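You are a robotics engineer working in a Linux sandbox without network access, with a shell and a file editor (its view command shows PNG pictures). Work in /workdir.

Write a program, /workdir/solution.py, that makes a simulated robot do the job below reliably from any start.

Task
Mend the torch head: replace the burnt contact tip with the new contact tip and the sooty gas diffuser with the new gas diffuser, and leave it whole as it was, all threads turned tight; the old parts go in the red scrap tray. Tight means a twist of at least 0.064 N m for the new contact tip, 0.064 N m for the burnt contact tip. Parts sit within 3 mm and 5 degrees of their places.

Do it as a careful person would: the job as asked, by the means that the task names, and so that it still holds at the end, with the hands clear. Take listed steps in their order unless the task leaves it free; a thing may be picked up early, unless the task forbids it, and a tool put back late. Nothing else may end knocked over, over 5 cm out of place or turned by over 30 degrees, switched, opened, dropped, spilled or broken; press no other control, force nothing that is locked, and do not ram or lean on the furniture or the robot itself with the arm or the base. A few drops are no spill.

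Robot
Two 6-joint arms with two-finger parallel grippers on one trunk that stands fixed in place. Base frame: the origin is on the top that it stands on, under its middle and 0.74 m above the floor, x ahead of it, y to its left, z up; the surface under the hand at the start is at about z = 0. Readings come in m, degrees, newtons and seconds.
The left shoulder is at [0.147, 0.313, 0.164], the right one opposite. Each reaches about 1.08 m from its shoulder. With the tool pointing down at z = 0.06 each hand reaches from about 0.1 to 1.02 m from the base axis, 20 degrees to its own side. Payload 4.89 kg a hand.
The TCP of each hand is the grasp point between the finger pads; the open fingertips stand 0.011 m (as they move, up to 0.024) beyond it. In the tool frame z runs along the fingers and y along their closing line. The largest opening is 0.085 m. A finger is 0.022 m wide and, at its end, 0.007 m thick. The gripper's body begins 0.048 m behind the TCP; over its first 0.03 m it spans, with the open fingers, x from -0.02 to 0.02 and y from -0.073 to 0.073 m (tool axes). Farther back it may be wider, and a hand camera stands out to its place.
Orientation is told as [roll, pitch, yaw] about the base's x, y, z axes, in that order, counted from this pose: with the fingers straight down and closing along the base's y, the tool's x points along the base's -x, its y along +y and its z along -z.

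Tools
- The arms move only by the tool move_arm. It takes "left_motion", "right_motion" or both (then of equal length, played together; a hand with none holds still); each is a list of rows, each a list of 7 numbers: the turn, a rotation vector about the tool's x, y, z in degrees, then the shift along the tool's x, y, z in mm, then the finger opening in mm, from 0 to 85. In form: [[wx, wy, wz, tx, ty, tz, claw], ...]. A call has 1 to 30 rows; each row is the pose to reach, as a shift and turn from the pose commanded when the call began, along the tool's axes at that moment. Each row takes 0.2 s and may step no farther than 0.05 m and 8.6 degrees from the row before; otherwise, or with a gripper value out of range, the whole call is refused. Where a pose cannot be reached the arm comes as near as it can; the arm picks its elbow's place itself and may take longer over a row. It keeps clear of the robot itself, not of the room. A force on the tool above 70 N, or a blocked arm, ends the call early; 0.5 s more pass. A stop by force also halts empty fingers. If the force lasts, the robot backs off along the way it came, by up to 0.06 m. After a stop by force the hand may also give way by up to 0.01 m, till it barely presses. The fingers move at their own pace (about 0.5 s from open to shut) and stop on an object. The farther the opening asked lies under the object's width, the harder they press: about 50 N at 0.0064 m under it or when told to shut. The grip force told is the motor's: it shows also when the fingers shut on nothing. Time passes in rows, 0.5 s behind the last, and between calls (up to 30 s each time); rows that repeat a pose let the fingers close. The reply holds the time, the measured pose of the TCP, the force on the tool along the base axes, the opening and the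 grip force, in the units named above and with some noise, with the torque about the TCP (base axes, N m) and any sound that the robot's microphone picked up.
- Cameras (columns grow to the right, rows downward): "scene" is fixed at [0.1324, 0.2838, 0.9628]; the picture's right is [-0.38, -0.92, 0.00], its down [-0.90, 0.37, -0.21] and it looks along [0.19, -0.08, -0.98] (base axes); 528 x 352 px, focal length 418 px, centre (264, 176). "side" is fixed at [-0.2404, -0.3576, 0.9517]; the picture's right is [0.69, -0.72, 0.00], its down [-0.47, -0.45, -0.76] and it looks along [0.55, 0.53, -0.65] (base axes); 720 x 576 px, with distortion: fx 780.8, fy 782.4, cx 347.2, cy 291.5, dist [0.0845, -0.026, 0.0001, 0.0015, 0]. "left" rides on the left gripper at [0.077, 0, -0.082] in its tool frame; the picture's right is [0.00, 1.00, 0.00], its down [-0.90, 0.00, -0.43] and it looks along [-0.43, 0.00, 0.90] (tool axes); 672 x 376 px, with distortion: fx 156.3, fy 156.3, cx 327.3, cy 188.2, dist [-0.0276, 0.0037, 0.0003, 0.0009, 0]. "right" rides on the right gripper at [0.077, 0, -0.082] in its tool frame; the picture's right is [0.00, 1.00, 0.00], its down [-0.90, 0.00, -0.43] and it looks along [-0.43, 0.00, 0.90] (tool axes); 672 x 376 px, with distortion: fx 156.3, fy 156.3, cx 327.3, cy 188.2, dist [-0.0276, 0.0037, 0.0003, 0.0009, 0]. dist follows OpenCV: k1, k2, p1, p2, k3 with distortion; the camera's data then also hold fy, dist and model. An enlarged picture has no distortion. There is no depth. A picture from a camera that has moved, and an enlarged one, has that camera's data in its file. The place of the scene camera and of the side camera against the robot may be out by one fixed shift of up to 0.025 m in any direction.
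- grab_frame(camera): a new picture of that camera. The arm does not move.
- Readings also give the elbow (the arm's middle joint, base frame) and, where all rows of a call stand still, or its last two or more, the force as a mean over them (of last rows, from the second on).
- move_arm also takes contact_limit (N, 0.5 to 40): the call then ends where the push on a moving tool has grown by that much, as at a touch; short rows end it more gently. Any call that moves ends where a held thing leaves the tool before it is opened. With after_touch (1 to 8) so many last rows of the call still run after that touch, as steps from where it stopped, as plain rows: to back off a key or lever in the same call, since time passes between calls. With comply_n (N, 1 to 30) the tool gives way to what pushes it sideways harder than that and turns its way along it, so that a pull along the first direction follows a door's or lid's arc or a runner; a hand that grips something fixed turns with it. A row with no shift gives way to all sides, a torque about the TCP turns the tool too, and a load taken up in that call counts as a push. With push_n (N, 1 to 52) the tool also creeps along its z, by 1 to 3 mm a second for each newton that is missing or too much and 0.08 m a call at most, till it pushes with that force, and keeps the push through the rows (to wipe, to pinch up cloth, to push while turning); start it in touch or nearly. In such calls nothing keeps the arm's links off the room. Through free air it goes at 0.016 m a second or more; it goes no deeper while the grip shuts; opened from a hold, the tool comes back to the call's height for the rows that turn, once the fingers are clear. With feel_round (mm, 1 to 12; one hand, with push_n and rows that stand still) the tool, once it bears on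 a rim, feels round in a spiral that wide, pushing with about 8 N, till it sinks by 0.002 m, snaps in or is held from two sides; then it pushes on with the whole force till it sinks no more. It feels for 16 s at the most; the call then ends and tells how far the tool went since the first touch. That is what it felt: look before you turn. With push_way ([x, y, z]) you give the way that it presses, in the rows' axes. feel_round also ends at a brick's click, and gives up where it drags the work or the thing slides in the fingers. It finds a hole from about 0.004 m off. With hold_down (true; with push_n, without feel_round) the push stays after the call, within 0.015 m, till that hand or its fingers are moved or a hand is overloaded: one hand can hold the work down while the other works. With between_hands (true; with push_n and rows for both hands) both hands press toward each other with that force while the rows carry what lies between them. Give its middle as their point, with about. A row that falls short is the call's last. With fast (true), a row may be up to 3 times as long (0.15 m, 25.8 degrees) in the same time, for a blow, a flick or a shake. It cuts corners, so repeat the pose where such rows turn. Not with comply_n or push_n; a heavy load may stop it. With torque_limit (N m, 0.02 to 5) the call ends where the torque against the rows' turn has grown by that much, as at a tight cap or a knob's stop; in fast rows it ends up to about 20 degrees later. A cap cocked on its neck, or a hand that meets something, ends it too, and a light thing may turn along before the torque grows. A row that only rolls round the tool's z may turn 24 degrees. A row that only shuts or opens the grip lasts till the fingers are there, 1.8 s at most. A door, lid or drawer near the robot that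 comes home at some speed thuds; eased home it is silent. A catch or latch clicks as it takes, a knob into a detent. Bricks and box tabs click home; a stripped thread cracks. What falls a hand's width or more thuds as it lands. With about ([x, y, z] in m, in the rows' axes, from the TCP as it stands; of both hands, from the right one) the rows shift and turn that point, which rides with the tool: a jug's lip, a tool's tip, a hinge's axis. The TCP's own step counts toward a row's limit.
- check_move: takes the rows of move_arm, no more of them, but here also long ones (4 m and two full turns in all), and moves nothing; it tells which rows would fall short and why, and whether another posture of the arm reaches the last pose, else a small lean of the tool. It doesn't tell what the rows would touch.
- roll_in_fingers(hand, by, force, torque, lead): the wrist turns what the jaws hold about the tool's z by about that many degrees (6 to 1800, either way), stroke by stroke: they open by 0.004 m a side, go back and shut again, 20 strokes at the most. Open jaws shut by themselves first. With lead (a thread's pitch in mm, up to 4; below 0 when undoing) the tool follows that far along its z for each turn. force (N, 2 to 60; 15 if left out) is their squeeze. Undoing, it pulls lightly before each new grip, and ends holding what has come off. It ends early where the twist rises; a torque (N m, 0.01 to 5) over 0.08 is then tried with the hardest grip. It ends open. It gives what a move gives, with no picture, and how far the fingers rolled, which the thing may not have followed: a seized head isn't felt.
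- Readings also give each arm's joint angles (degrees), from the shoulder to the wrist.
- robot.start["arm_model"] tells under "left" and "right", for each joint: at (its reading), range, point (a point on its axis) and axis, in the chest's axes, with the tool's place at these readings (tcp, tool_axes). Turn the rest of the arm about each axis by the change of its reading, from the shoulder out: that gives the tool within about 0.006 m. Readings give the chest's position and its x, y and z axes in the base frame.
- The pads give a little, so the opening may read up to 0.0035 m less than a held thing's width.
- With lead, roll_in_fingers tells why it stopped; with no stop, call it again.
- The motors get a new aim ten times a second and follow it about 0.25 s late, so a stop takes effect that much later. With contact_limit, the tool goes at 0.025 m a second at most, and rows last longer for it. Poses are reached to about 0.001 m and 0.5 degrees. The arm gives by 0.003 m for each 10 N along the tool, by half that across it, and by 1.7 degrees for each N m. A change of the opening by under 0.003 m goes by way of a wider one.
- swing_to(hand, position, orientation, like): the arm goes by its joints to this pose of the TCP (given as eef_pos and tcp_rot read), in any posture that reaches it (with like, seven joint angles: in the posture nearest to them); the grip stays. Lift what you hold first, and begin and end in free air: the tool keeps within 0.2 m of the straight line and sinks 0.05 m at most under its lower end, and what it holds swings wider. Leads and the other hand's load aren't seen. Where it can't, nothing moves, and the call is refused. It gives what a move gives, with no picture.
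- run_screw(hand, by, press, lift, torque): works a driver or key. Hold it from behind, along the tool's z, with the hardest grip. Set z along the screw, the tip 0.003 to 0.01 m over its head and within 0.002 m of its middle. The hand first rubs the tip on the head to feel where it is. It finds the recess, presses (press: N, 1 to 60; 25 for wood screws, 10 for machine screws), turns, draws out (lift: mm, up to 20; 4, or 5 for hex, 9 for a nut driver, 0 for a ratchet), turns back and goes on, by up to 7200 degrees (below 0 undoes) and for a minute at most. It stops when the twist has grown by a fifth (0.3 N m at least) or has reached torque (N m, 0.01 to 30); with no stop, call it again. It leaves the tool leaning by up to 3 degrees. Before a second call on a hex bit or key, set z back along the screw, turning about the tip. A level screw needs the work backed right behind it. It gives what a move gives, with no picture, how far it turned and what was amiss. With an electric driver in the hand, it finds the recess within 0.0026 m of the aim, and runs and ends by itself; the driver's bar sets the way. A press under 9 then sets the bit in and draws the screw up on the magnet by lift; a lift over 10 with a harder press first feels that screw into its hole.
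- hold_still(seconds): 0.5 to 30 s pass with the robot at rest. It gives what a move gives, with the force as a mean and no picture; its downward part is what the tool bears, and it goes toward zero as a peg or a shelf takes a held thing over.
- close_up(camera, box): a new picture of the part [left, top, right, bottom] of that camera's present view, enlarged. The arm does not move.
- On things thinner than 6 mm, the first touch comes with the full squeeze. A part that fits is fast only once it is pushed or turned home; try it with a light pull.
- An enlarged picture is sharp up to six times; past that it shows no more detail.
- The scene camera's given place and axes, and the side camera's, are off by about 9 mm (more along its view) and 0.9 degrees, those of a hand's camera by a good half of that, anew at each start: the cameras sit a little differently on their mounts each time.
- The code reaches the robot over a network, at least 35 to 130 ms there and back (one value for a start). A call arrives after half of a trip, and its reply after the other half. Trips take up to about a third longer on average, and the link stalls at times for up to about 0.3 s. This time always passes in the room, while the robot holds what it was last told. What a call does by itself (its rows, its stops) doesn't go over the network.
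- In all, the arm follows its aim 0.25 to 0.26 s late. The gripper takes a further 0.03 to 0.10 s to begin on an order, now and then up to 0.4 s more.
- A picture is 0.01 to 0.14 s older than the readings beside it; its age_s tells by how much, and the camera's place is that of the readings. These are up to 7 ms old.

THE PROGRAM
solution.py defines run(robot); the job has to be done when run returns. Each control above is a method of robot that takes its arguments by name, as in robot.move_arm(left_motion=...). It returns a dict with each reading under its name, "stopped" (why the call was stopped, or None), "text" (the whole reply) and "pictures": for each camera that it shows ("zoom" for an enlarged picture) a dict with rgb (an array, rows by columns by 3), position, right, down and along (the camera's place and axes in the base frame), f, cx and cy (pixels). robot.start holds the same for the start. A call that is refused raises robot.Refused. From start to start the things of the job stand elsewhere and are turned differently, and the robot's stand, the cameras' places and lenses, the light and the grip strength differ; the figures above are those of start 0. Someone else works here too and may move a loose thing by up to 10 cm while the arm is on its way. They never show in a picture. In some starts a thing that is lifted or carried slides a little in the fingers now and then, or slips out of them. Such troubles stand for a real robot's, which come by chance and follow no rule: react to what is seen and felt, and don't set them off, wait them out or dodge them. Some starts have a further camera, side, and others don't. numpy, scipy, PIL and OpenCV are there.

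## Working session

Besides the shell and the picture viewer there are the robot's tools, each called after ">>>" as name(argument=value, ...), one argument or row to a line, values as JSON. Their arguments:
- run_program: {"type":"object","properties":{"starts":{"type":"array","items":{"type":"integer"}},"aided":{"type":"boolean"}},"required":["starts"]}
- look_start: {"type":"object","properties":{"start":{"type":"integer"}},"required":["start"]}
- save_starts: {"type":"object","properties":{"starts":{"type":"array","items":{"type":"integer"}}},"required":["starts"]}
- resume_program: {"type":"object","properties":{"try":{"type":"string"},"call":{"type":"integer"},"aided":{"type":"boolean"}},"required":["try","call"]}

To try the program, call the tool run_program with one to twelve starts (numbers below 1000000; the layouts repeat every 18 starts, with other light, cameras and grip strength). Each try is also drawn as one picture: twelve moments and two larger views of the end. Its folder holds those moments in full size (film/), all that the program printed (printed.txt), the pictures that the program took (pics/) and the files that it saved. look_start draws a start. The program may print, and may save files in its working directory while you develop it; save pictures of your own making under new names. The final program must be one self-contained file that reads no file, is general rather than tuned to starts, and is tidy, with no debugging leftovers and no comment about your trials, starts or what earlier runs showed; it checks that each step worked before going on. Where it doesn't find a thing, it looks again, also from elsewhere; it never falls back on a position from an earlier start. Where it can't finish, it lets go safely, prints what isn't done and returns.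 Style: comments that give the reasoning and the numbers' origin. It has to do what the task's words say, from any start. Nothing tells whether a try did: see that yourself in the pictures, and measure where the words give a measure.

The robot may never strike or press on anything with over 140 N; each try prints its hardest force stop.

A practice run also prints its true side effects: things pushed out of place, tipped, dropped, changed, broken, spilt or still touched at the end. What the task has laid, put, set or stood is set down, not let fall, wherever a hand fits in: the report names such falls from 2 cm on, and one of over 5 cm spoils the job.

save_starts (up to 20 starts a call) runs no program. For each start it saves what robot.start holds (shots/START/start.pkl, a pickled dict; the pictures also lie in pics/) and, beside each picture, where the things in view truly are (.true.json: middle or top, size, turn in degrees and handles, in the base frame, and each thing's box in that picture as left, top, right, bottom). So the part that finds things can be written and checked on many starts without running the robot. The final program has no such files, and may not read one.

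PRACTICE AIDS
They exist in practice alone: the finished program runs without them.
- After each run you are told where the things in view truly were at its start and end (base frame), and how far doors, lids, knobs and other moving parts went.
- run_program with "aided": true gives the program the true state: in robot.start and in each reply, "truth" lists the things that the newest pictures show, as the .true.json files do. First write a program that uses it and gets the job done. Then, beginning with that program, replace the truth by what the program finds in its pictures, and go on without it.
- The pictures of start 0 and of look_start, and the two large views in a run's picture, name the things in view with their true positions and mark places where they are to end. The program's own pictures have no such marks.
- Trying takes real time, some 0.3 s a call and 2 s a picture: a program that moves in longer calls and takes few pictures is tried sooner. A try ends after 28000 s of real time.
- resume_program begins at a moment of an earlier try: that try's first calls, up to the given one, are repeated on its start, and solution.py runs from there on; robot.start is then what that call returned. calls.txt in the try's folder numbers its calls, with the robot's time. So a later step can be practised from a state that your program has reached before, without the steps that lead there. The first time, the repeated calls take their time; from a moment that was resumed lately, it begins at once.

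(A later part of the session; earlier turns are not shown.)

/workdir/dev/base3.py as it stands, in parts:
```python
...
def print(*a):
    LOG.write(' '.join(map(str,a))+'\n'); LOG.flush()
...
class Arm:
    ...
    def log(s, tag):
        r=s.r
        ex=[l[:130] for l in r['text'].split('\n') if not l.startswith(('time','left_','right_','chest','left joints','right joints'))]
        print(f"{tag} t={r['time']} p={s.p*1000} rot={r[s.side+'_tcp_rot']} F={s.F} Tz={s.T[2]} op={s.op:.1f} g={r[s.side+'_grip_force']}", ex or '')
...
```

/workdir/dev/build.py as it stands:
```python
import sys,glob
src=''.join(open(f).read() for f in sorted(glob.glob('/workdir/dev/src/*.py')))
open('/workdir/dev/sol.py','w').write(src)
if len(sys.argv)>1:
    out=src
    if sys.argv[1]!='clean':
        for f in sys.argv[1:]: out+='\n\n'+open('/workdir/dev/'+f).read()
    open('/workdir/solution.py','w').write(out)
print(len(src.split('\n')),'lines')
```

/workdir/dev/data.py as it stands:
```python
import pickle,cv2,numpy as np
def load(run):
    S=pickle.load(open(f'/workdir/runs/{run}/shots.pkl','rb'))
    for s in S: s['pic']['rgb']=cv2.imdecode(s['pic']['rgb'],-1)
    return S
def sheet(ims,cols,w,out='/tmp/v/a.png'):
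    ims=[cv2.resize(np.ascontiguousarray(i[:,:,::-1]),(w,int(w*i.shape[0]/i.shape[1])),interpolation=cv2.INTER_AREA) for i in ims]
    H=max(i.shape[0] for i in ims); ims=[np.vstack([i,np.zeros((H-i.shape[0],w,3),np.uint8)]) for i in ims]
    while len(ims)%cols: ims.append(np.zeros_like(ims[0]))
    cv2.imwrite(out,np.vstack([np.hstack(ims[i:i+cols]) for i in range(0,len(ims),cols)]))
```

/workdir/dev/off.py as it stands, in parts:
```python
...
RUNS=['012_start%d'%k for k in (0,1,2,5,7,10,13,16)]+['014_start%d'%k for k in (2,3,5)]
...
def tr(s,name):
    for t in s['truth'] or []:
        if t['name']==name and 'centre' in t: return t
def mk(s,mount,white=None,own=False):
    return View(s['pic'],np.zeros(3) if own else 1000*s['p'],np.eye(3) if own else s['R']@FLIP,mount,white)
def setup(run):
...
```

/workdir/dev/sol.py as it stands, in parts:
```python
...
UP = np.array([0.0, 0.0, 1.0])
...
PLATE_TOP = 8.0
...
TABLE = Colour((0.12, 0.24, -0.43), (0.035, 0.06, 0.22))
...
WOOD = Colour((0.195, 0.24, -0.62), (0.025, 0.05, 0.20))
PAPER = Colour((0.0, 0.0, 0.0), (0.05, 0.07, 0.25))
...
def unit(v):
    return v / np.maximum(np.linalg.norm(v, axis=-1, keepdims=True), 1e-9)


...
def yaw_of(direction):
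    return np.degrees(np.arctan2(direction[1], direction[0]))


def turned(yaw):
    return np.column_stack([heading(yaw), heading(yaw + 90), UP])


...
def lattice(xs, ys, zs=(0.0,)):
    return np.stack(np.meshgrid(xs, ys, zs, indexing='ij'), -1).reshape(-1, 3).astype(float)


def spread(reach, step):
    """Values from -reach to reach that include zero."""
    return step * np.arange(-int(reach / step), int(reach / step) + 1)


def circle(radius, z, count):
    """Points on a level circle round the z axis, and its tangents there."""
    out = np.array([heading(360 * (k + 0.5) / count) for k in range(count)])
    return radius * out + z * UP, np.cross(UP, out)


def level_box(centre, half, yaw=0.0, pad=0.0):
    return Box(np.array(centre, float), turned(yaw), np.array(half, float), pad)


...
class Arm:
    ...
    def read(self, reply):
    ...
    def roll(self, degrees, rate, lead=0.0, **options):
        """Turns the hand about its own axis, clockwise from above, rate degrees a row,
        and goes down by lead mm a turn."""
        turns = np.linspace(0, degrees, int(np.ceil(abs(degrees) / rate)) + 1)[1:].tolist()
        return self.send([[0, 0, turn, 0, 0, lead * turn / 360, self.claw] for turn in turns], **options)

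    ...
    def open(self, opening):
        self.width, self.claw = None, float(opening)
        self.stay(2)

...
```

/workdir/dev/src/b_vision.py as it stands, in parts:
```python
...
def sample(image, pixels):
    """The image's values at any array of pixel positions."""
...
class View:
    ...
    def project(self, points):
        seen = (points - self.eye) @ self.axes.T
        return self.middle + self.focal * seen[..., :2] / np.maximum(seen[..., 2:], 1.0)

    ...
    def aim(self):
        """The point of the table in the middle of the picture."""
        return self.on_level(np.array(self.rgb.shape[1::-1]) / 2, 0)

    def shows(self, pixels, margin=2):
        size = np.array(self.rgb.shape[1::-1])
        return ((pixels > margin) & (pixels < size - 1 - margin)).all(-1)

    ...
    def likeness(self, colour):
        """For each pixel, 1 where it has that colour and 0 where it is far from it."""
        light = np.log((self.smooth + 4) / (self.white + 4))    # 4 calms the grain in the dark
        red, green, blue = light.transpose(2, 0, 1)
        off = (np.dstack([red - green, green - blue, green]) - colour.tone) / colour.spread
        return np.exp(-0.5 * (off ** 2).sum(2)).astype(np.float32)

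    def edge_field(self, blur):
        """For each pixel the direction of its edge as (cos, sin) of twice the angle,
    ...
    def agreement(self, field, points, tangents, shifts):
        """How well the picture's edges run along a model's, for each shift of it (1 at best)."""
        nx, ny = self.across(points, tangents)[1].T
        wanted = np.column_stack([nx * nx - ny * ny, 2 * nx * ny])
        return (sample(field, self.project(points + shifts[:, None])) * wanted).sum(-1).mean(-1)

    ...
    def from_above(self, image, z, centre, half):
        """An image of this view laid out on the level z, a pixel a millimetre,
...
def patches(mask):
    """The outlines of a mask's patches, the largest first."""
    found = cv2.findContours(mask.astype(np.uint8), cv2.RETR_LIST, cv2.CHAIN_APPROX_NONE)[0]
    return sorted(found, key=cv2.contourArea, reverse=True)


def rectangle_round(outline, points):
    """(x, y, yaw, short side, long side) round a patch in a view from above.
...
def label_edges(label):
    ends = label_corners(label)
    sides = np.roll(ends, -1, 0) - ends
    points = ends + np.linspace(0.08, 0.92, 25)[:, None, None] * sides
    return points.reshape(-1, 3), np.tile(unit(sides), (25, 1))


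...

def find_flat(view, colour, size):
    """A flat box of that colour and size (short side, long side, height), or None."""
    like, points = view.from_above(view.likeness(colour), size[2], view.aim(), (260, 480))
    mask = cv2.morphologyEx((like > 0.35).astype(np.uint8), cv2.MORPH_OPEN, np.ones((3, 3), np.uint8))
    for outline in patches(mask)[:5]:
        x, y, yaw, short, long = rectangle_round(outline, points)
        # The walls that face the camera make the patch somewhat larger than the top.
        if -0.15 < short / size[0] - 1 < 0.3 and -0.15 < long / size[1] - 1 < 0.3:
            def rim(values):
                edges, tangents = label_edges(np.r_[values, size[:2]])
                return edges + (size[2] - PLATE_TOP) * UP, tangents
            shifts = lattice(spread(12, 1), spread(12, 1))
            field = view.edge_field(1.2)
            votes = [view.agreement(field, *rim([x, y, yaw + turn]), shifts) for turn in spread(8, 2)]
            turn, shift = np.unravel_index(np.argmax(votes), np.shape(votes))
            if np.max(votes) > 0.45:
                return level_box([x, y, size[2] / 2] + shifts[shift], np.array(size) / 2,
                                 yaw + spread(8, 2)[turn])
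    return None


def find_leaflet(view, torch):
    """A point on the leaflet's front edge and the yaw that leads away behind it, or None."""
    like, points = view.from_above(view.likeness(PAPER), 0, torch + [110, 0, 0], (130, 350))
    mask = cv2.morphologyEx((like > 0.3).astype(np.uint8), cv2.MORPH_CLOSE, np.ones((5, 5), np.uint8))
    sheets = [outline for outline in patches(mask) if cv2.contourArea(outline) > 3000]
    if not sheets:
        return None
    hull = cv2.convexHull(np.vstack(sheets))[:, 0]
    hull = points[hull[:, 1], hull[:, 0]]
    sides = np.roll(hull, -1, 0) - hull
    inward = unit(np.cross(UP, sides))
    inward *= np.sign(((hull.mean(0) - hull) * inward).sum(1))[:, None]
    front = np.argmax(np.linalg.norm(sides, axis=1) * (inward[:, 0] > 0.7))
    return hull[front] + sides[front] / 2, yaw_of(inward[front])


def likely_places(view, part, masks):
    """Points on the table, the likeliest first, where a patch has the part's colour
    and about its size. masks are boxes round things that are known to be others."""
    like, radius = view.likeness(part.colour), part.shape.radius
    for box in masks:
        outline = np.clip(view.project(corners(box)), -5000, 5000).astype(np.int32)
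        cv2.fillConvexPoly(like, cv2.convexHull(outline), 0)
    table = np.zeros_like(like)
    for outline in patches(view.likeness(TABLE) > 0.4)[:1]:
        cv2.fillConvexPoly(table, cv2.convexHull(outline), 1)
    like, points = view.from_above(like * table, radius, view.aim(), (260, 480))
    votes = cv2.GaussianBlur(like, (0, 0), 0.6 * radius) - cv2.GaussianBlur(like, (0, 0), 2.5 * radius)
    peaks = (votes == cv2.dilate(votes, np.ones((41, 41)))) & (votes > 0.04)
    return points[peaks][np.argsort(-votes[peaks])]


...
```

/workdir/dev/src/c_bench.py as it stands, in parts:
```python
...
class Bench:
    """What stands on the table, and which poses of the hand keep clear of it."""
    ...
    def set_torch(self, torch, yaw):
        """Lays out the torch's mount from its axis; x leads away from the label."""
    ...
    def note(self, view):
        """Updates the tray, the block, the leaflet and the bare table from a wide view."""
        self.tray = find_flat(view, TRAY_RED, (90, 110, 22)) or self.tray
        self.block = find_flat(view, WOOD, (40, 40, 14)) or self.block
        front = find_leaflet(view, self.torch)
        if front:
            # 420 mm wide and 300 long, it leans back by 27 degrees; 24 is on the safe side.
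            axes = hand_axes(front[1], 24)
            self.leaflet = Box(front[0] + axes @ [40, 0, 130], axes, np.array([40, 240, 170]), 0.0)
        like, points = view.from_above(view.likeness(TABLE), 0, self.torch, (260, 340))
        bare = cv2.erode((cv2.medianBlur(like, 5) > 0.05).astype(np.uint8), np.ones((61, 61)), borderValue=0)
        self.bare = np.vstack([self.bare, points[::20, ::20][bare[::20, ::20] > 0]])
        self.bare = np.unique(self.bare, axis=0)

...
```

```bash
cd /workdir/dev && rm -f /tmp/v/a.png; python3 /tmp/o1.py | grep -v -E 'nozzle|sooty|burnt' | cut -c1-170
```

```text
012_start0 3.0s 3 [357.11 195.15  -0.16  30.28  76.3 ] [385.05 195.07 181.02] [-3.12  1.84 -1.92] whites G [183.26 184.15 193.5 ] 177.0
    red scrap tray (array([ 3.69, -4.01,  0.  ]), np.float64(-0.2))
    wooden tip block (array([-0.68,  1.08,  0.  ]), np.float64(-1.4))
    leaflet (array([518.05, 216.57,   0.  ]), np.float64(-0.0)) [0.61, 0.214, 0.133] -90.0 286
    new gas diffuser 3 [[211.0, -275.0], [448.0, 341.0], [468.0, 253.0]] [0.444, 0.336, 0.014]
    new contact tip 1 [[343.0, 108.0]] [0.338, 0.11, 0.02]
012_start1 2.8s 3 [356.87 145.29  -0.    30.25  76.26] [385.01 145.28 181.05] [ 7.68 -0.72  0.03] whites G [201.13 200.73 198.26] 197.0
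    red scrap tray (array([-2.89, -2.48,  0.  ]), np.float64(-0.7))
    wooden tip block None
    leaflet (array([518.51, 127.28,   0.  ]), np.float64(4.610649318660593)) [0.608, 0.181, 0.133] -85.0 325
    new gas diffuser 3 [[509.0, 377.0], [335.0, 36.0], [464.0, 175.0]] [0.336, 0.036, 0.014]
    new contact tip 1 [[427.0, -87.0]] [0.417, -0.073, 0.02]
012_start2 2.8s 3 [356.76  94.72   0.31  30.45  76.51] [384.94  94.97 181.01] [ -3.84   0.15 -10.11] whites G [166.67 166.24 165.08] 163.0
    red scrap tray (array([-1.78, -6.07,  0.  ]), np.float64(0.6))
    wooden tip block (array([ 0.32, -0.69,  0.  ]), np.float64(-0.1))
    leaflet (array([500.94,  74.47,   0.  ]), np.float64(4.823658197595176)) [0.599, 0.004, 0.133] -85.0 321
    new gas diffuser 2 [[277.0, 34.0], [456.0, 64.0]] [0.278, 0.035, 0.014]
    new contact tip 1 [[443.0, -142.0]] [0.429, -0.124, 0.02]
012_start5 2.6s 3 [306.64  94.88   0.39  30.43  76.46] [334.79  95.14 181.03] [ 2.87 -0.96 -6.74] whites G [182.07 179.44 174.26] 165.0
    red scrap tray (array([ 1.28, -4.65,  0.  ]), np.float64(0.6))
    wooden tip block (array([ 0.11, -1.22,  0.  ]), np.float64(1.2))
    leaflet (array([464.29,  50.64,   0.  ]), np.float64(-8.897410669245675)) [0.548, -0.011, 0.133] -99.0 299
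    new gas diffuser 3 [[438.0, -206.0], [511.0, -267.0], [360.0, 210.0]] [0.363, 0.21, 0.014]
    new contact tip 1 [[185.0, 224.0]] [0.19, 0.22, 0.02]
012_start7 2.4s 3 [356.99  95.2   -0.38  30.31  76.3 ] [385.04  95.12 181.04] [4.32 1.49 6.56] whites G [202.13 169.74 186.16] 190.0
    red scrap tray (array([ 3.38, -4.6 ,  0.  ]), np.float64(-0.6))
    wooden tip block (array([-1.67, -1.08,  0.  ]), np.float64(-1.6))
    leaflet (array([528.04, 103.62,   0.  ]), np.float64(0.711712206035694)) [0.62, 0.139, 0.133] -89.0 318
    new gas diffuser 2 [[130.0, -18.0], [463.0, 64.0]] [0.131, -0.019, 0.014]
    new contact tip 1 [[410.0, -163.0]] [0.402, -0.143, 0.02]
012_start10 2.9s 3 [307.16 194.98   0.35  30.13  76.13] [335.16 195.09 181.17] [-0.99  3.05 -1.07] whites G [175.92 168.84 173.21] 181.0
    red scrap tray (array([-4.48, -3.08,  0.  ]), np.float64(0.2))
    wooden tip block (array([-0.59, -0.39,  0.  ]), np.float64(1.6))
    leaflet (array([455.66, 258.09,   0.  ]), np.float64(-7.317606479074812)) [0.549, 0.24, 0.133] -98.0 284
    new gas diffuser 3 [[163.0, -277.0], [276.0, -25.0], [374.0, 247.0]] [0.278, -0.024, 0.014]
    new contact tip 1 [[362.0, 8.0]] [0.356, 0.016, 0.02]
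012_start13 3.0s 3 [307.19 145.02  -0.15  30.33  76.35] [335.09 144.98 181.02] [-2.78  4.86  3.66] whites G [161.79 162.83 158.64] 174.0
    red scrap tray (array([ 4.17, -4.91,  0.  ]), np.float64(-0.4))
    wooden tip block (array([ 0.45, -0.17,  0.  ]), np.float64(-1.0))
    leaflet (array([454.09, 150.98,   0.  ]), np.float64(-5.005832552951089)) [0.552, 0.207, 0.133] -95.0 310
    new gas diffuser 2 [[496.0, 415.0], [212.0, 210.0]] [0.211, 0.21, 0.014]
    new contact tip 1 [[390.0, 109.0]] [0.379, 0.111, 0.028]
012_start16 2.6s 3 [356.85  95.02  -0.07  30.28  76.43] [384.97  95.01 181.33] [ 5.11 -0.25 -6.58] whites G [169.73 168.06 168.26] 174.0
    red scrap tray (array([-1.09, -3.56,  0.  ]), np.float64(-0.4))
    wooden tip block (array([-0.63, -1.3 ,  0.  ]), np.float64(-1.1))
    leaflet (array([514.47,  70.01,   0.  ]), np.float64(4.984114982578681)) [0.606, 0.089, 0.133] -85.0 329
    new gas diffuser 1 [[96.0, 30.0]] [0.097, 0.031, 0.014]
    new contact tip 1 [[460.0, 182.0]] [0.46, 0.182, 0.02]
014_start2 3.5s 3 [356.95  94.89  -0.07  30.42  76.35] [385.    94.93 180.73] [ -3.01   0.73 -10.5 ] whites G [160.39 167.54 168.28 163.97] 163.0
    red scrap tray (array([-0.98, -5.91,  0.  ]), np.float64(0.1))
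    wooden tip block (array([-0.49,  0.02,  0.  ]), np.float64(-1.9))
    leaflet (array([500.  ,  75.93,   0.  ]), np.float64(4.361572645020596)) [0.599, 0.004, 0.133] -85.0 319
    new gas diffuser 1 [[277.0, 36.0]] [0.278, 0.035, 0.014]
    new contact tip 1 [[441.0, -141.0]] [0.429, -0.124, 0.02]
014_start3 3.4s 3 [356.98  95.12  -0.02  30.17  76.32] [385.05  95.11 181.41] [  2.62   2.78 -10.06] whites G [170.52 176.03 191.34 187.76] 173.0
    red scrap tray (array([ 2.66, -4.55,  0.  ]), np.float64(-0.0))
    wooden tip block (array([-0.35,  0.68,  0.  ]), np.float64(-0.3))
    leaflet (array([503.55, 109.61,   0.  ]), np.float64(2.0213649403560154)) [0.596, 0.092, 0.133] -88.0 281
    new gas diffuser 2 [[199.0, 84.0], [459.0, 63.0]] [0.204, 0.088, 0.014]
    new contact tip 1 [[416.0, -87.0]] [0.405, -0.071, 0.02]
014_start5 4.5s 3 [306.86  95.27  -0.3   30.44  76.44] [334.99  95.18 180.88] [ 3.32 -0.75 -6.55] whites G [177.67 184.13 183.84 186.08] 174.0
    red scrap tray (array([ 3.25, -5.33,  0.  ]), np.float64(0.3))
    wooden tip block (array([-1.77,  0.43,  0.  ]), np.float64(-0.4))
    leaflet (array([461.99,  45.18,   0.  ]), np.float64(-9.593134262730338)) [0.548, -0.011, 0.133] -99.0 308
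    new gas diffuser 3 [[433.0, -208.0], [511.0, -275.0], [361.0, 211.0]] [0.363, 0.21, 0.014]
    new contact tip 1 [[187.0, 227.0]] [0.19, 0.22, 0.02]
```

View /tmp/v/a.png

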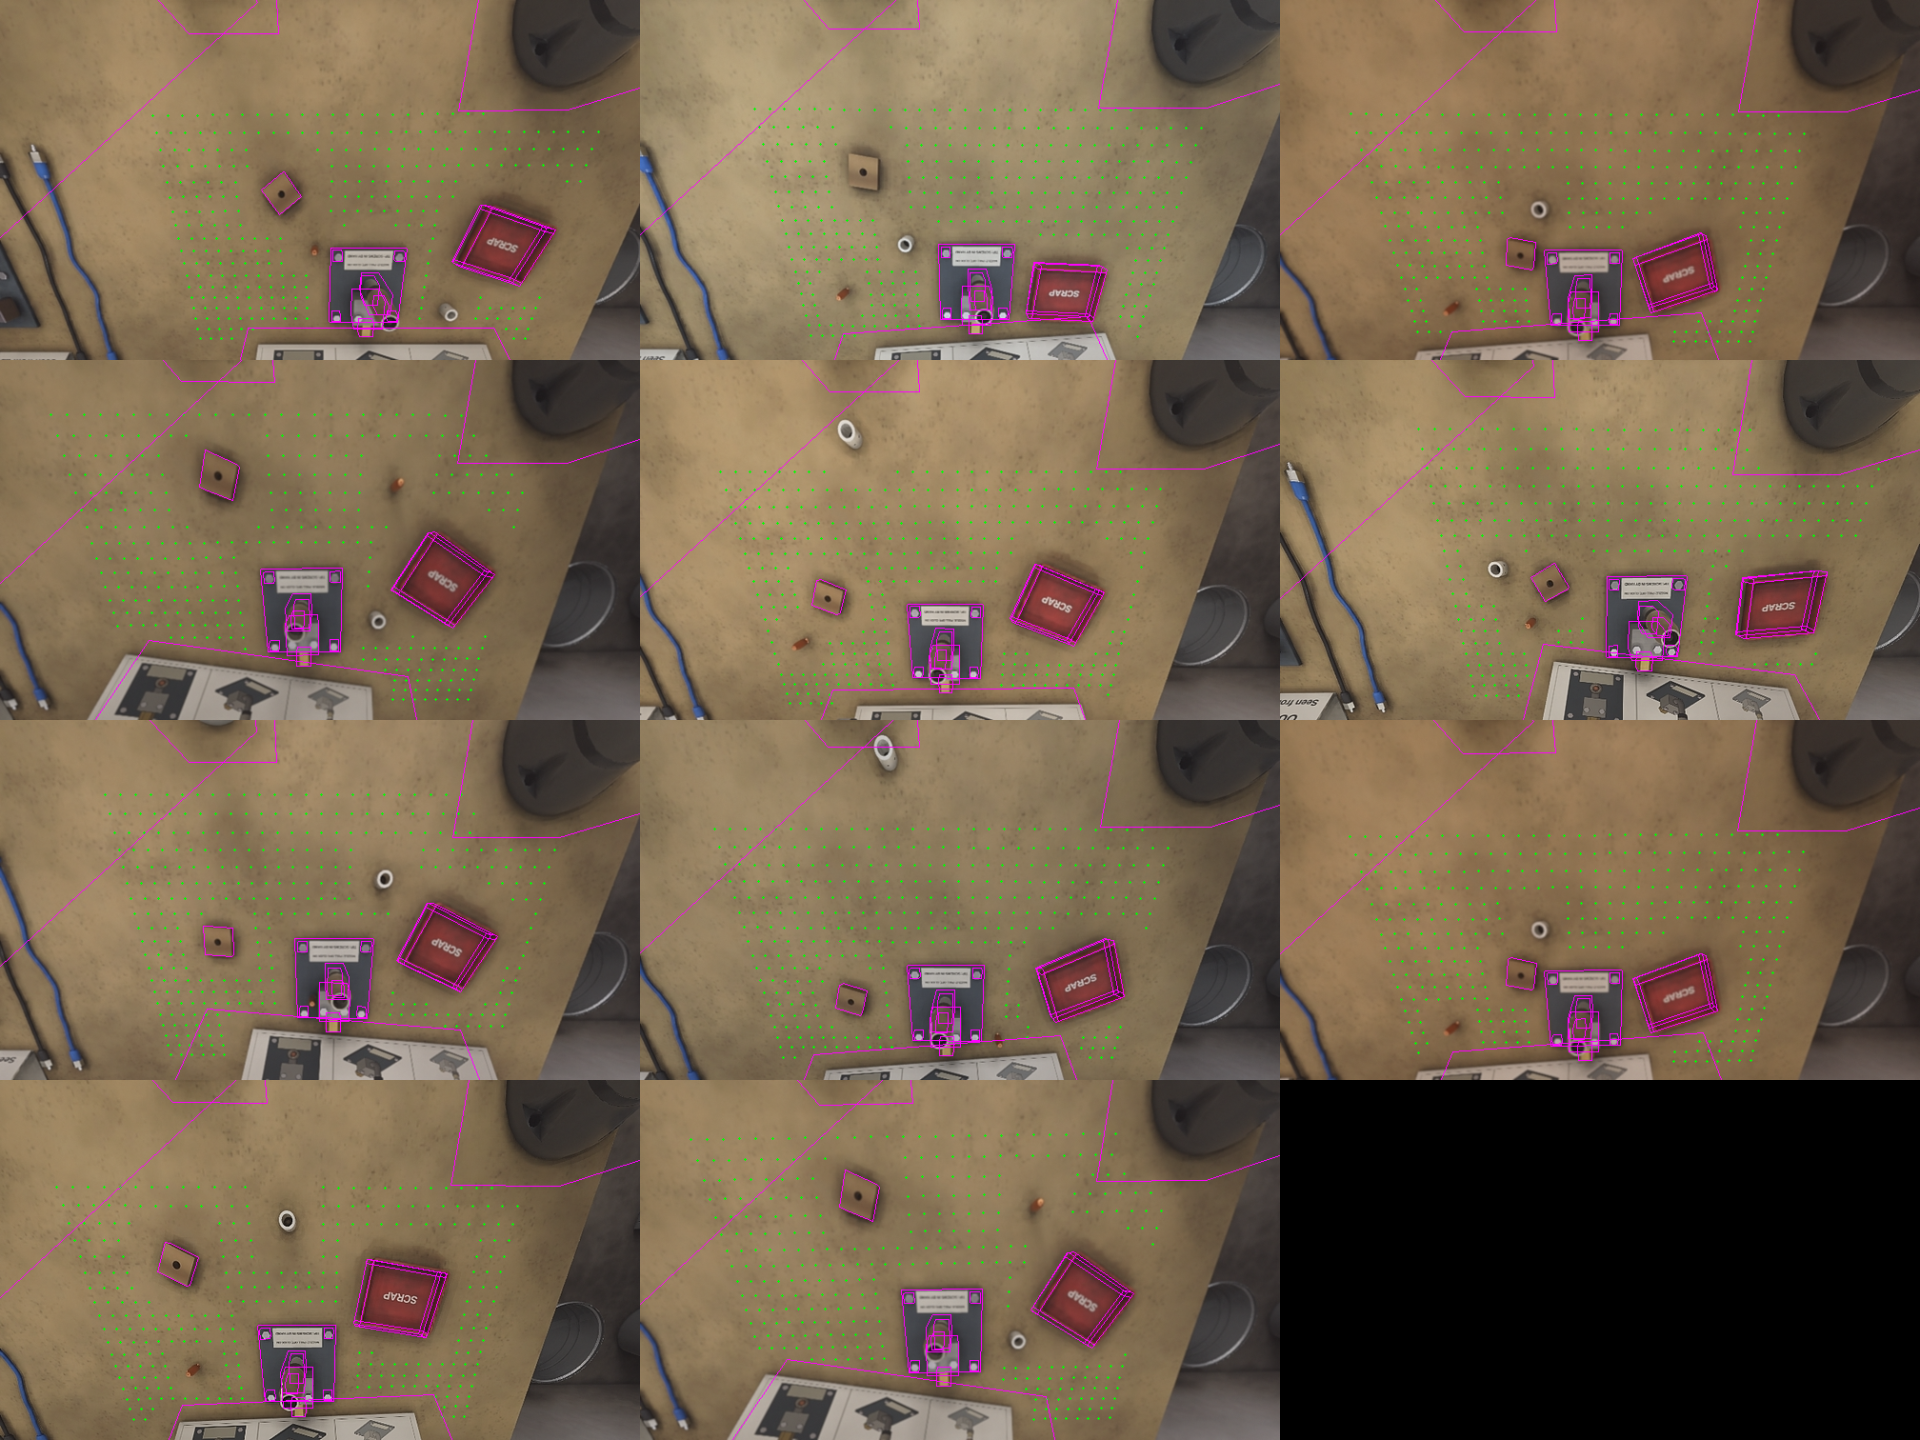

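```bash
cd /workdir/dev && cat > /tmp/o3.py <<'EOF'
import sys; sys.path.insert(0,'/workdir/dev')
from off import *
import pickle
C={}
for run in RUNS:
    S,m,white,b,info=setup(run); C[run]=(m,white,b.torch,info['label'][2])
    s=[x for x in S if x['tag']=='survey2'][0]; v=mk(s,m,white); T=tr(dict(truth=[t for x in S for t in (x['truth'] or [])]),'wooden tip block')
    c=1000*np.array(T['centre'])+7*UP; P=c+np.vstack([circle(r,0,30)[0] for r in (9,12,15)]); Q=c*[1,1,0]+circle(55,0,60)[0]
    def tone(P):
        l=np.log((sample(v.smooth,v.project(P))+4)/(white+4)); t=np.column_stack([l[:,0]-l[:,1],l[:,1]-l[:,2],l[:,1]]); return np.median(t,0),t.std(0)
    print(run,'block',*tone(P),'table',tone(Q)[0])
pickle.dump(C,open('/workdir/dev/cal.pkl','wb'))
EOF
python3 /tmp/o3.py
```

```text
012_start0 block [ 0.2   0.25 -0.69] [0.02 0.02 0.11] table [ 0.13  0.25 -0.51]
012_start1 block [ 0.18  0.25 -0.5 ] [0.01 0.01 0.1 ] table [ 0.13  0.23 -0.37]
012_start2 block [ 0.19  0.24 -0.63] [0.01 0.02 0.09] table [ 0.13  0.25 -0.45]
012_start5 block [ 0.19  0.25 -0.66] [0.02 0.02 0.09] table [ 0.12  0.25 -0.5 ]
012_start7 block [ 0.19  0.26 -0.58] [0.01 0.01 0.1 ] table [ 0.13  0.25 -0.4 ]
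012_start10 block [ 0.2   0.24 -0.61] [0.01 0.02 0.1 ] table [ 0.12  0.25 -0.4 ]
012_start13 block [ 0.19  0.26 -0.45] [0.02 0.01 0.1 ] table [ 0.12  0.25 -0.29]
012_start16 block [ 0.19  0.23 -0.57] [0.02 0.02 0.09] table [ 0.12  0.25 -0.36]
014_start2 block [ 0.2   0.24 -0.65] [0.01 0.02 0.09] table [ 0.13  0.25 -0.45]
014_start3 block [ 0.2   0.27 -0.6 ] [0.01 0.01 0.1 ] table [ 0.13  0.25 -0.45]
014_start5 block [ 0.2   0.24 -0.64] [0.02 0.02 0.08] table [ 0.12  0.24 -0.46]
```

```bash
cd /workdir/dev && python3 - <<'EOF'
s=open('src/b_vision.py').read()
a=s.index('def find_flat'); b=s.index('def likely_places')
s=s[:a]+'''def find_flat(view, colour, size):
    """A flat box of that colour and size (short side, long side, height), or None."""
    short, long, height = size
    like = view.likeness(colour)
    like, points = view.from_above(like * (like > view.likeness(TABLE)), height, view.aim(), (260, 480))
    mask = cv2.morphologyEx((like > 0.12).astype(np.uint8), cv2.MORPH_OPEN, np.ones((3, 3), np.uint8))
    field = view.edge_field(1.2)
    for outline in patches(mask)[:8]:
        found = rectangle_round(outline, points)
        excess, axes = found[3:] - (short, long), turned(found[2])[:2, :2]
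        if (excess > -6).all() and (excess < 8 + height / 2).all():
            # The walls that face the camera widen the patch on that side.
            facing = np.clip((view.eye[:2] - found[:2]) @ axes / found[3:], -1, 1)
            centre = found[:2] - axes @ (facing * np.maximum(excess, 0) / 2)
            edges, tangents = label_edges(np.r_[centre, found[2], short, long])
            shifts = lattice(spread(3, 1), spread(3, 1), [height - PLATE_TOP])
            if view.agreement(field, edges, tangents, shifts).max() > 0.3:
                return level_box([*centre, height / 2], np.divide(size, 2), found[2])
    return None


def find_leaflet(view):
    """The middle of the leaflet's front edge, 420 mm long, and the yaw that leads
    away behind it; None unless all of that edge shows."""
    like, points = view.from_above(view.likeness(PAPER), 0, view.aim(), (320, 480))
    mask = cv2.morphologyEx((like > 0.3).astype(np.uint8), cv2.MORPH_CLOSE, np.ones((5, 5), np.uint8))
    for outline in patches(mask)[:3]:
        hull = cv2.convexHull(outline)[:, 0]
        hull = points[hull[:, 1], hull[:, 0]]
        sides = np.roll(hull, -1, 0) - hull
        inward = unit(np.cross(UP, sides))
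        inward *= np.sign(((hull.mean(0) - hull) * inward).sum(1))[:, None]
        front = np.argmax(np.linalg.norm(sides, axis=1) * (inward[:, 0] > 0.7))
        depth, along = ((hull - hull[front]) @ np.column_stack([inward[front], unit(sides[front])])).T
        along = along[depth < 8]
        if 390 < np.ptp(along) < 450:
            return hull[front] + unit(sides[front]) * (along.min() + along.max()) / 2, yaw_of(inward[front])
    return None


'''+s[b:]
open('src/b_vision.py','w').write(s)
s=open('src/c_bench.py').read()
s=s.replace("find_leaflet(view, self.torch)","find_leaflet(view)").replace("axes @ [40, 0, 130], axes, np.array([40, 240, 170]), 0.0)","axes @ [40, 0, 150], axes, np.array([40, 215, 150]), 0.0)")
s=s.replace("# 420 mm wide and 300 long, it leans","# It is 300 mm tall and leans")
open('src/c_bench.py','w').write(s)
s=open('off.py').read()
s+='''
CAL=pickle.load(open('/workdir/dev/cal.pkl','rb'))
def quick(run):
    m,white,torch,yaw=CAL[run]; b=Bench(pickle.load(open('/workdir/shots/0/start.pkl','rb')),[]); b.set_torch(torch,yaw)
    return load(run),m,white,b
'''
open('off.py','w').write(s)
EOF
python3 build.py; cat > /tmp/o4.py <<'EOF'
import sys; sys.path.insert(0,'/workdir/dev')
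from off import *
for run in RUNS:
    S,m,white,b=quick(run); A=dict(truth=[t for x in S for t in (x['truth'] or [])])
    for s in S:
        if s['tag'] not in ('survey2','resurvey'): continue
        v=mk(s,m,white); b.tray=b.block=None; b.note(v); o=[]
        for nm,box in (('red scrap tray',b.tray),('wooden tip block',b.block)):
            T=tr(A,nm); o.append(None if box is None else np.r_[(box.centre-1000*np.array(T['centre']))[:2],(yaw_of(box.axes[:,0])-T['yaw']+45)%90-45].round(1))
        T=tr(A,'torch leaflet'); f=find_leaflet(v)
        print(run,*o,f and np.r_[((f[0]-1000*np.array(T['centre']))@turned(T['yaw']+90))[:2],f[1]-T['yaw']-90].round(1))
EOF
python3 /tmp/o4.py
```

```text
1437 lines
012_start0 [ 1.  -0.4  0.1] None [-92.    0.3   0.2]
012_start1 [ 0.7 -1.1 -0.2] [-4.4 -1.2 -0.2] [-93.5   0.9  -0.5]
012_start2 [0.2 0.2 0.6] None None
012_start5 [-1.8 -0.3  0.5] [-2.8 -4.5  0.9] [-92.2  -1.5   0.1]
012_start7 [ 0.8 -1.1 -0.8] [ 2.9 -4.   4.3] [-92.5  -2.1  -0.2]
012_start10 [-1.8 -0.6  0. ] [ 0.6 -3.3  0.3] [-95.    1.8   0.7]
012_start13 [ 1.2 -0.7 -0. ] [ 3.4 -2.8  0.4] [-92.7   1.2  -0. ]
012_start16 [ 1.4 -0.2 -0.5] [ 2.8 -4.6  0.9] [-93.   -3.2  -0. ]
014_start2 [1.  0.4 0.2] [ 4.  -3.3  5.4] None
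014_start2 [1.2 0.  0.4] [ 3.2 -3.3 -3.2] [-93.7  -3.3  -0.6]
014_start2 [1.2 0.3 0.2] [ 3.3 -3.1  0.8] [-93.2  -2.4  -0.6]
014_start2 [ 1.6 -0.1  0.1] None [-92.7  -3.   -0.6]
014_start2 [ 1.1 -0.   0.2] None None
014_start2 [ 1.5 -0.1  0.1] None None
014_start3 [ 0.4  0.7 -0.1] None None
014_start3 [0.2 0.9 0.2] [-22.4  24.8  36. ] None
014_start3 [0.3 0.8 0.2] None None
014_start3 [0.4 0.5 0.2] None None
014_start3 [ 0.5  0.5 -0.2] None None
014_start3 [ 0.4  0.8 -0.1] None None
014_start5 [ 0.2 -0.2 -0.3] [-5.2 -3.3  1.6] [-94.2  -4.8  -0.6]
014_start5 [ 0.6  0.8 -0.5] [-4.5 -1.9  1. ] [-94.5  -2.8  -0.6]
014_start5 [ 0.6  0.7 -0.1] [-7.7 -0.5 -3.6] [-94.5  -2.8  -0.6]
014_start5 [ 0.8  0.5 -0.5] [-4.4 -3.6 -2.6] [-93.5  -4.1  -0.7]
014_start5 [0.4 0.2 0. ] [-4.6 -1.8 -2.6] [-94.5  -2.   -0.6]
014_start5 [ 0.7 -0.2 -0.1] [-4.2 -3.  -0.3] [-93.2  -3.   -0.6]
```

```bash
cd /workdir/dev && cat > /tmp/o5.py <<'EOF'
import sys; sys.path.insert(0,'/workdir/dev')
from off import *
ims=[]
for run in ('012_start0','012_start1','012_start2','014_start3'):
    S,m,white,b=quick(run); s=[x for x in S if x['tag']=='survey2'][0]; v=mk(s,m,white)
    a=np.dstack([v.likeness(WOOD),v.likeness(PAPER),v.likeness(TABLE)*0.5])
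    ims+= [v.from_above(v.rgb.transpose(2,0,1)[1],0,v.aim(),(320,400))[0][...,None].repeat(3,2).astype(np.uint8)[120:], (255*np.dstack([v.from_above(np.ascontiguousarray(a[...,k]),0,v.aim(),(320,400))[0] for k in range(3)])).astype(np.uint8)[120:]]
sheet(ims[1::2],2,800)
EOF
rm -f /tmp/v/a.png; python3 /tmp/o5.py
```

```text
(no output)
```

View /tmp/v/a.png

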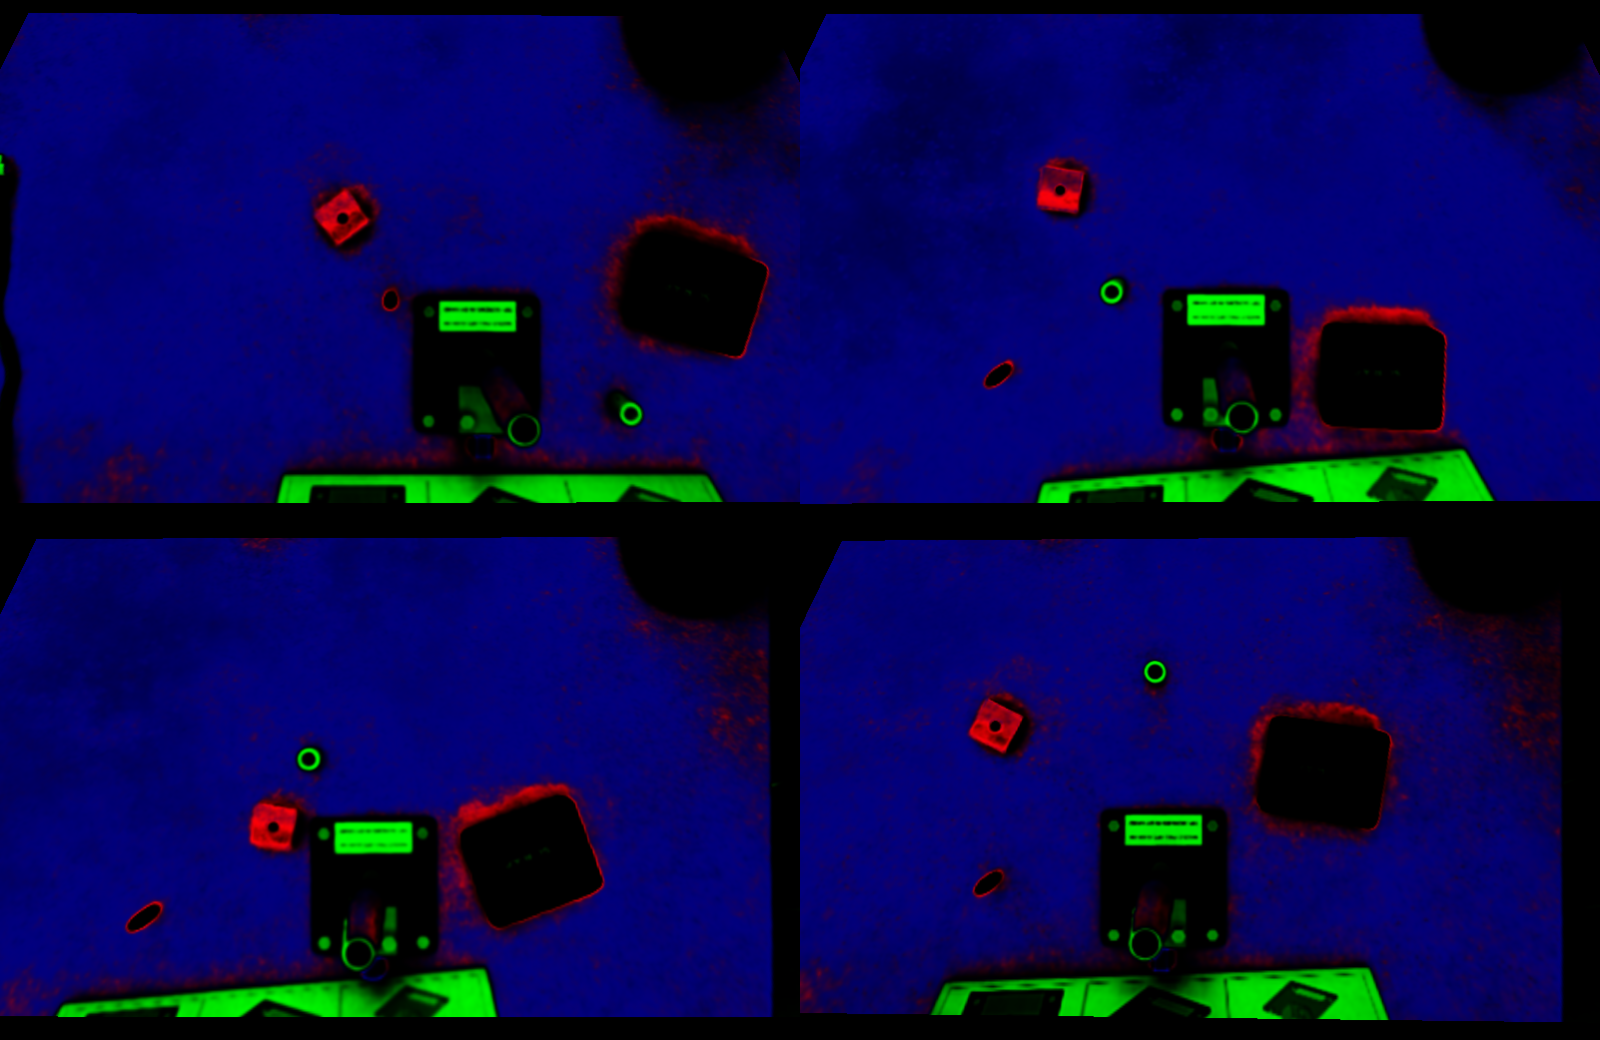

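```bash
cd /workdir/dev && python3 - <<'EOF'
s=open('src/b_vision.py').read()
a=s.index('def find_flat'); b=s.index('        hull = cv2.convexHull(outline)[:, 0]')
s=s[:a]+'''def find_flat(view, colour, size):
    """A flat box of that colour and size (short side, long side, height), or None.
    Of the patches cut out at several levels, it is the one with the sharpest rim."""
    short, long, height = size
    like, points = view.from_above(view.likeness(colour), height, view.aim(), (260, 480))
    field, best, sharpest = view.edge_field(1.2), None, 0.35
    for level in (0.1, 0.2, 0.35, 0.5):
        mask = cv2.morphologyEx((like > level).astype(np.uint8), cv2.MORPH_OPEN, np.ones((5, 5)))
        for outline in patches(mask)[:8]:
            found = rectangle_round(outline, points)
            excess, axes = found[3:] - (short, long), turned(found[2])[:2, :2]
            if (excess < -6).any() or (excess > 8 + height / 2).any():
                continue
            # The walls that face the camera widen the patch on that side.
            facing = np.clip((view.eye[:2] - found[:2]) @ axes / found[3:], -1, 1)
            centre = found[:2] - axes @ (facing * np.maximum(excess, 0) / 2)
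            edges, tangents = label_edges(np.r_[centre, found[2], short, long])
            shifts = lattice(spread(2, 1), spread(2, 1), [height - PLATE_TOP])
            sharp = view.agreement(field, edges, tangents, shifts).max()
            if sharp > sharpest:
                best, sharpest = level_box([*centre, height / 2], np.divide(size, 2), found[2]), sharp
    return best


def find_leaflet(view):
    """The middle of the leaflet's front edge, 420 mm long, and the yaw that leads
    away behind it; None unless all of that edge shows."""
    like, points = view.from_above(view.likeness(PAPER), 0, view.aim(), (320, 480))
    mask = cv2.morphologyEx((like > 0.3).astype(np.uint8), cv2.MORPH_CLOSE, np.ones((3, 3)))
    # The torch's shadow may cut the sheet in two; the label is too small to count.
    sheets = [outline for outline in patches(mask) if cv2.contourArea(outline) > 2800]
    mask = cv2.drawContours(np.zeros_like(mask), sheets, -1, 1, cv2.FILLED)
    for outline in patches(cv2.morphologyEx(mask, cv2.MORPH_CLOSE, np.ones((1, 91)))):
'''+s[b:]
open('src/b_vision.py','w').write(s)
EOF
python3 build.py; python3 /tmp/o4.py
```

```text
1443 lines
012_start0 [ 1.5 -1.4 -0.7] [-1.1 -1.6  0.2] [-92.    0.3   0.2]
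012_start1 [-0.9 -2.5 -0.5] [-4.5 -2.  -0.5] [-93.5   0.9  -0.5]
012_start2 [-0.9 -1.1  0.6] [ 2.4 -3.4 -0.3] [-91.8  -3.1  -0.2]
012_start5 [ 1.5 -4.1 -0.6] [-0.8 -2.7  0.2] [-92.2  -1.5   0.1]
012_start7 [ 2.2 -3.3 -1.8] [ 0.8 -3.3  1.8] [-92.5  -2.1  -0.2]
012_start10 [-3.1 -2.1  0.3] [-0.7 -1.9 -0.4] [-95.    1.8   0.7]
012_start13 [ 2.8 -2.9 -0.6] [ 3.4 -2.9  0.4] [-92.7   1.2  -0. ]
012_start16 [ 0.8 -1.4 -0.4] [ 1.1 -3.7  0.9] [-93.   -3.2  -0. ]
014_start2 [-0.5 -1.1  0.2] [ 1.7 -2.1 -2.1] [-93.2  -2.1  -0.6]
014_start2 [-0.2 -1.4  0.1] [ 2.8 -2.2 -0.6] [-93.7  -3.3  -0.6]
014_start2 [-0.2 -1.   0.3] [ 1.8 -0.8 -0.3] [-93.2  -2.4  -0.6]
014_start2 [ 0.1 -1.5  0.4] [ 1.4 -1.7 -1.3] [-92.7  -3.   -0.6]
014_start2 [ 0.1 -1.   0.2] [ 0.7 -1.7 -1.3] None
014_start2 [ 0.5 -1.1  0.1] [ 1.1 -2.7 -1. ] None
014_start3 [ 1.9 -0.4 -0.3] [-0.3 -0.7  0.4] [-91.8  -0.1   0. ]
014_start3 [ 0.4  0.3 -0.5] [-22.1  29.   35.5] [-91.5  -1.    0. ]
014_start3 [ 1.8 -0.5 -0.7] [-21.8  27.9  36. ] [-92.1  -1.    0.1]
014_start3 [ 1.3 -0.4  0.2] [-22.4  25.5  37.6] [-92.1  -0.2   0.1]
014_start3 [ 0.4  0.3 -0.2] [-21.7  29.3  35.5] [-91.9  -0.8   0.1]
014_start3 [ 2.2 -0.7 -0.2] [-27.   28.2  33.3] [-91.8  -1.6   0. ]
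014_start5 [ 2.5 -2.4 -0.5] [-2.8 -1.4  0.4] [-94.2  -4.8  -0.6]
014_start5 [ 2.  -1.9 -0.7] [-3.7 -1.2  1.3] [-94.5  -2.8  -0.6]
014_start5 [ 2.4 -2.1 -1. ] [-3.6 -1.7  1.8] [-94.5  -2.8  -0.6]
014_start5 [ 1.9 -0.9 -1. ] [-2.   0.  -1.4] [-93.5  -2.   -0.7]
014_start5 [ 2.5 -2.5 -0.7] [-3.6 -1.5 -0.4] [-94.5  -2.   -0.6]
014_start5 [ 2.6 -3.3 -1. ] [-2.7 -2.2 -0.4] [-93.2  -3.   -0.6]
```

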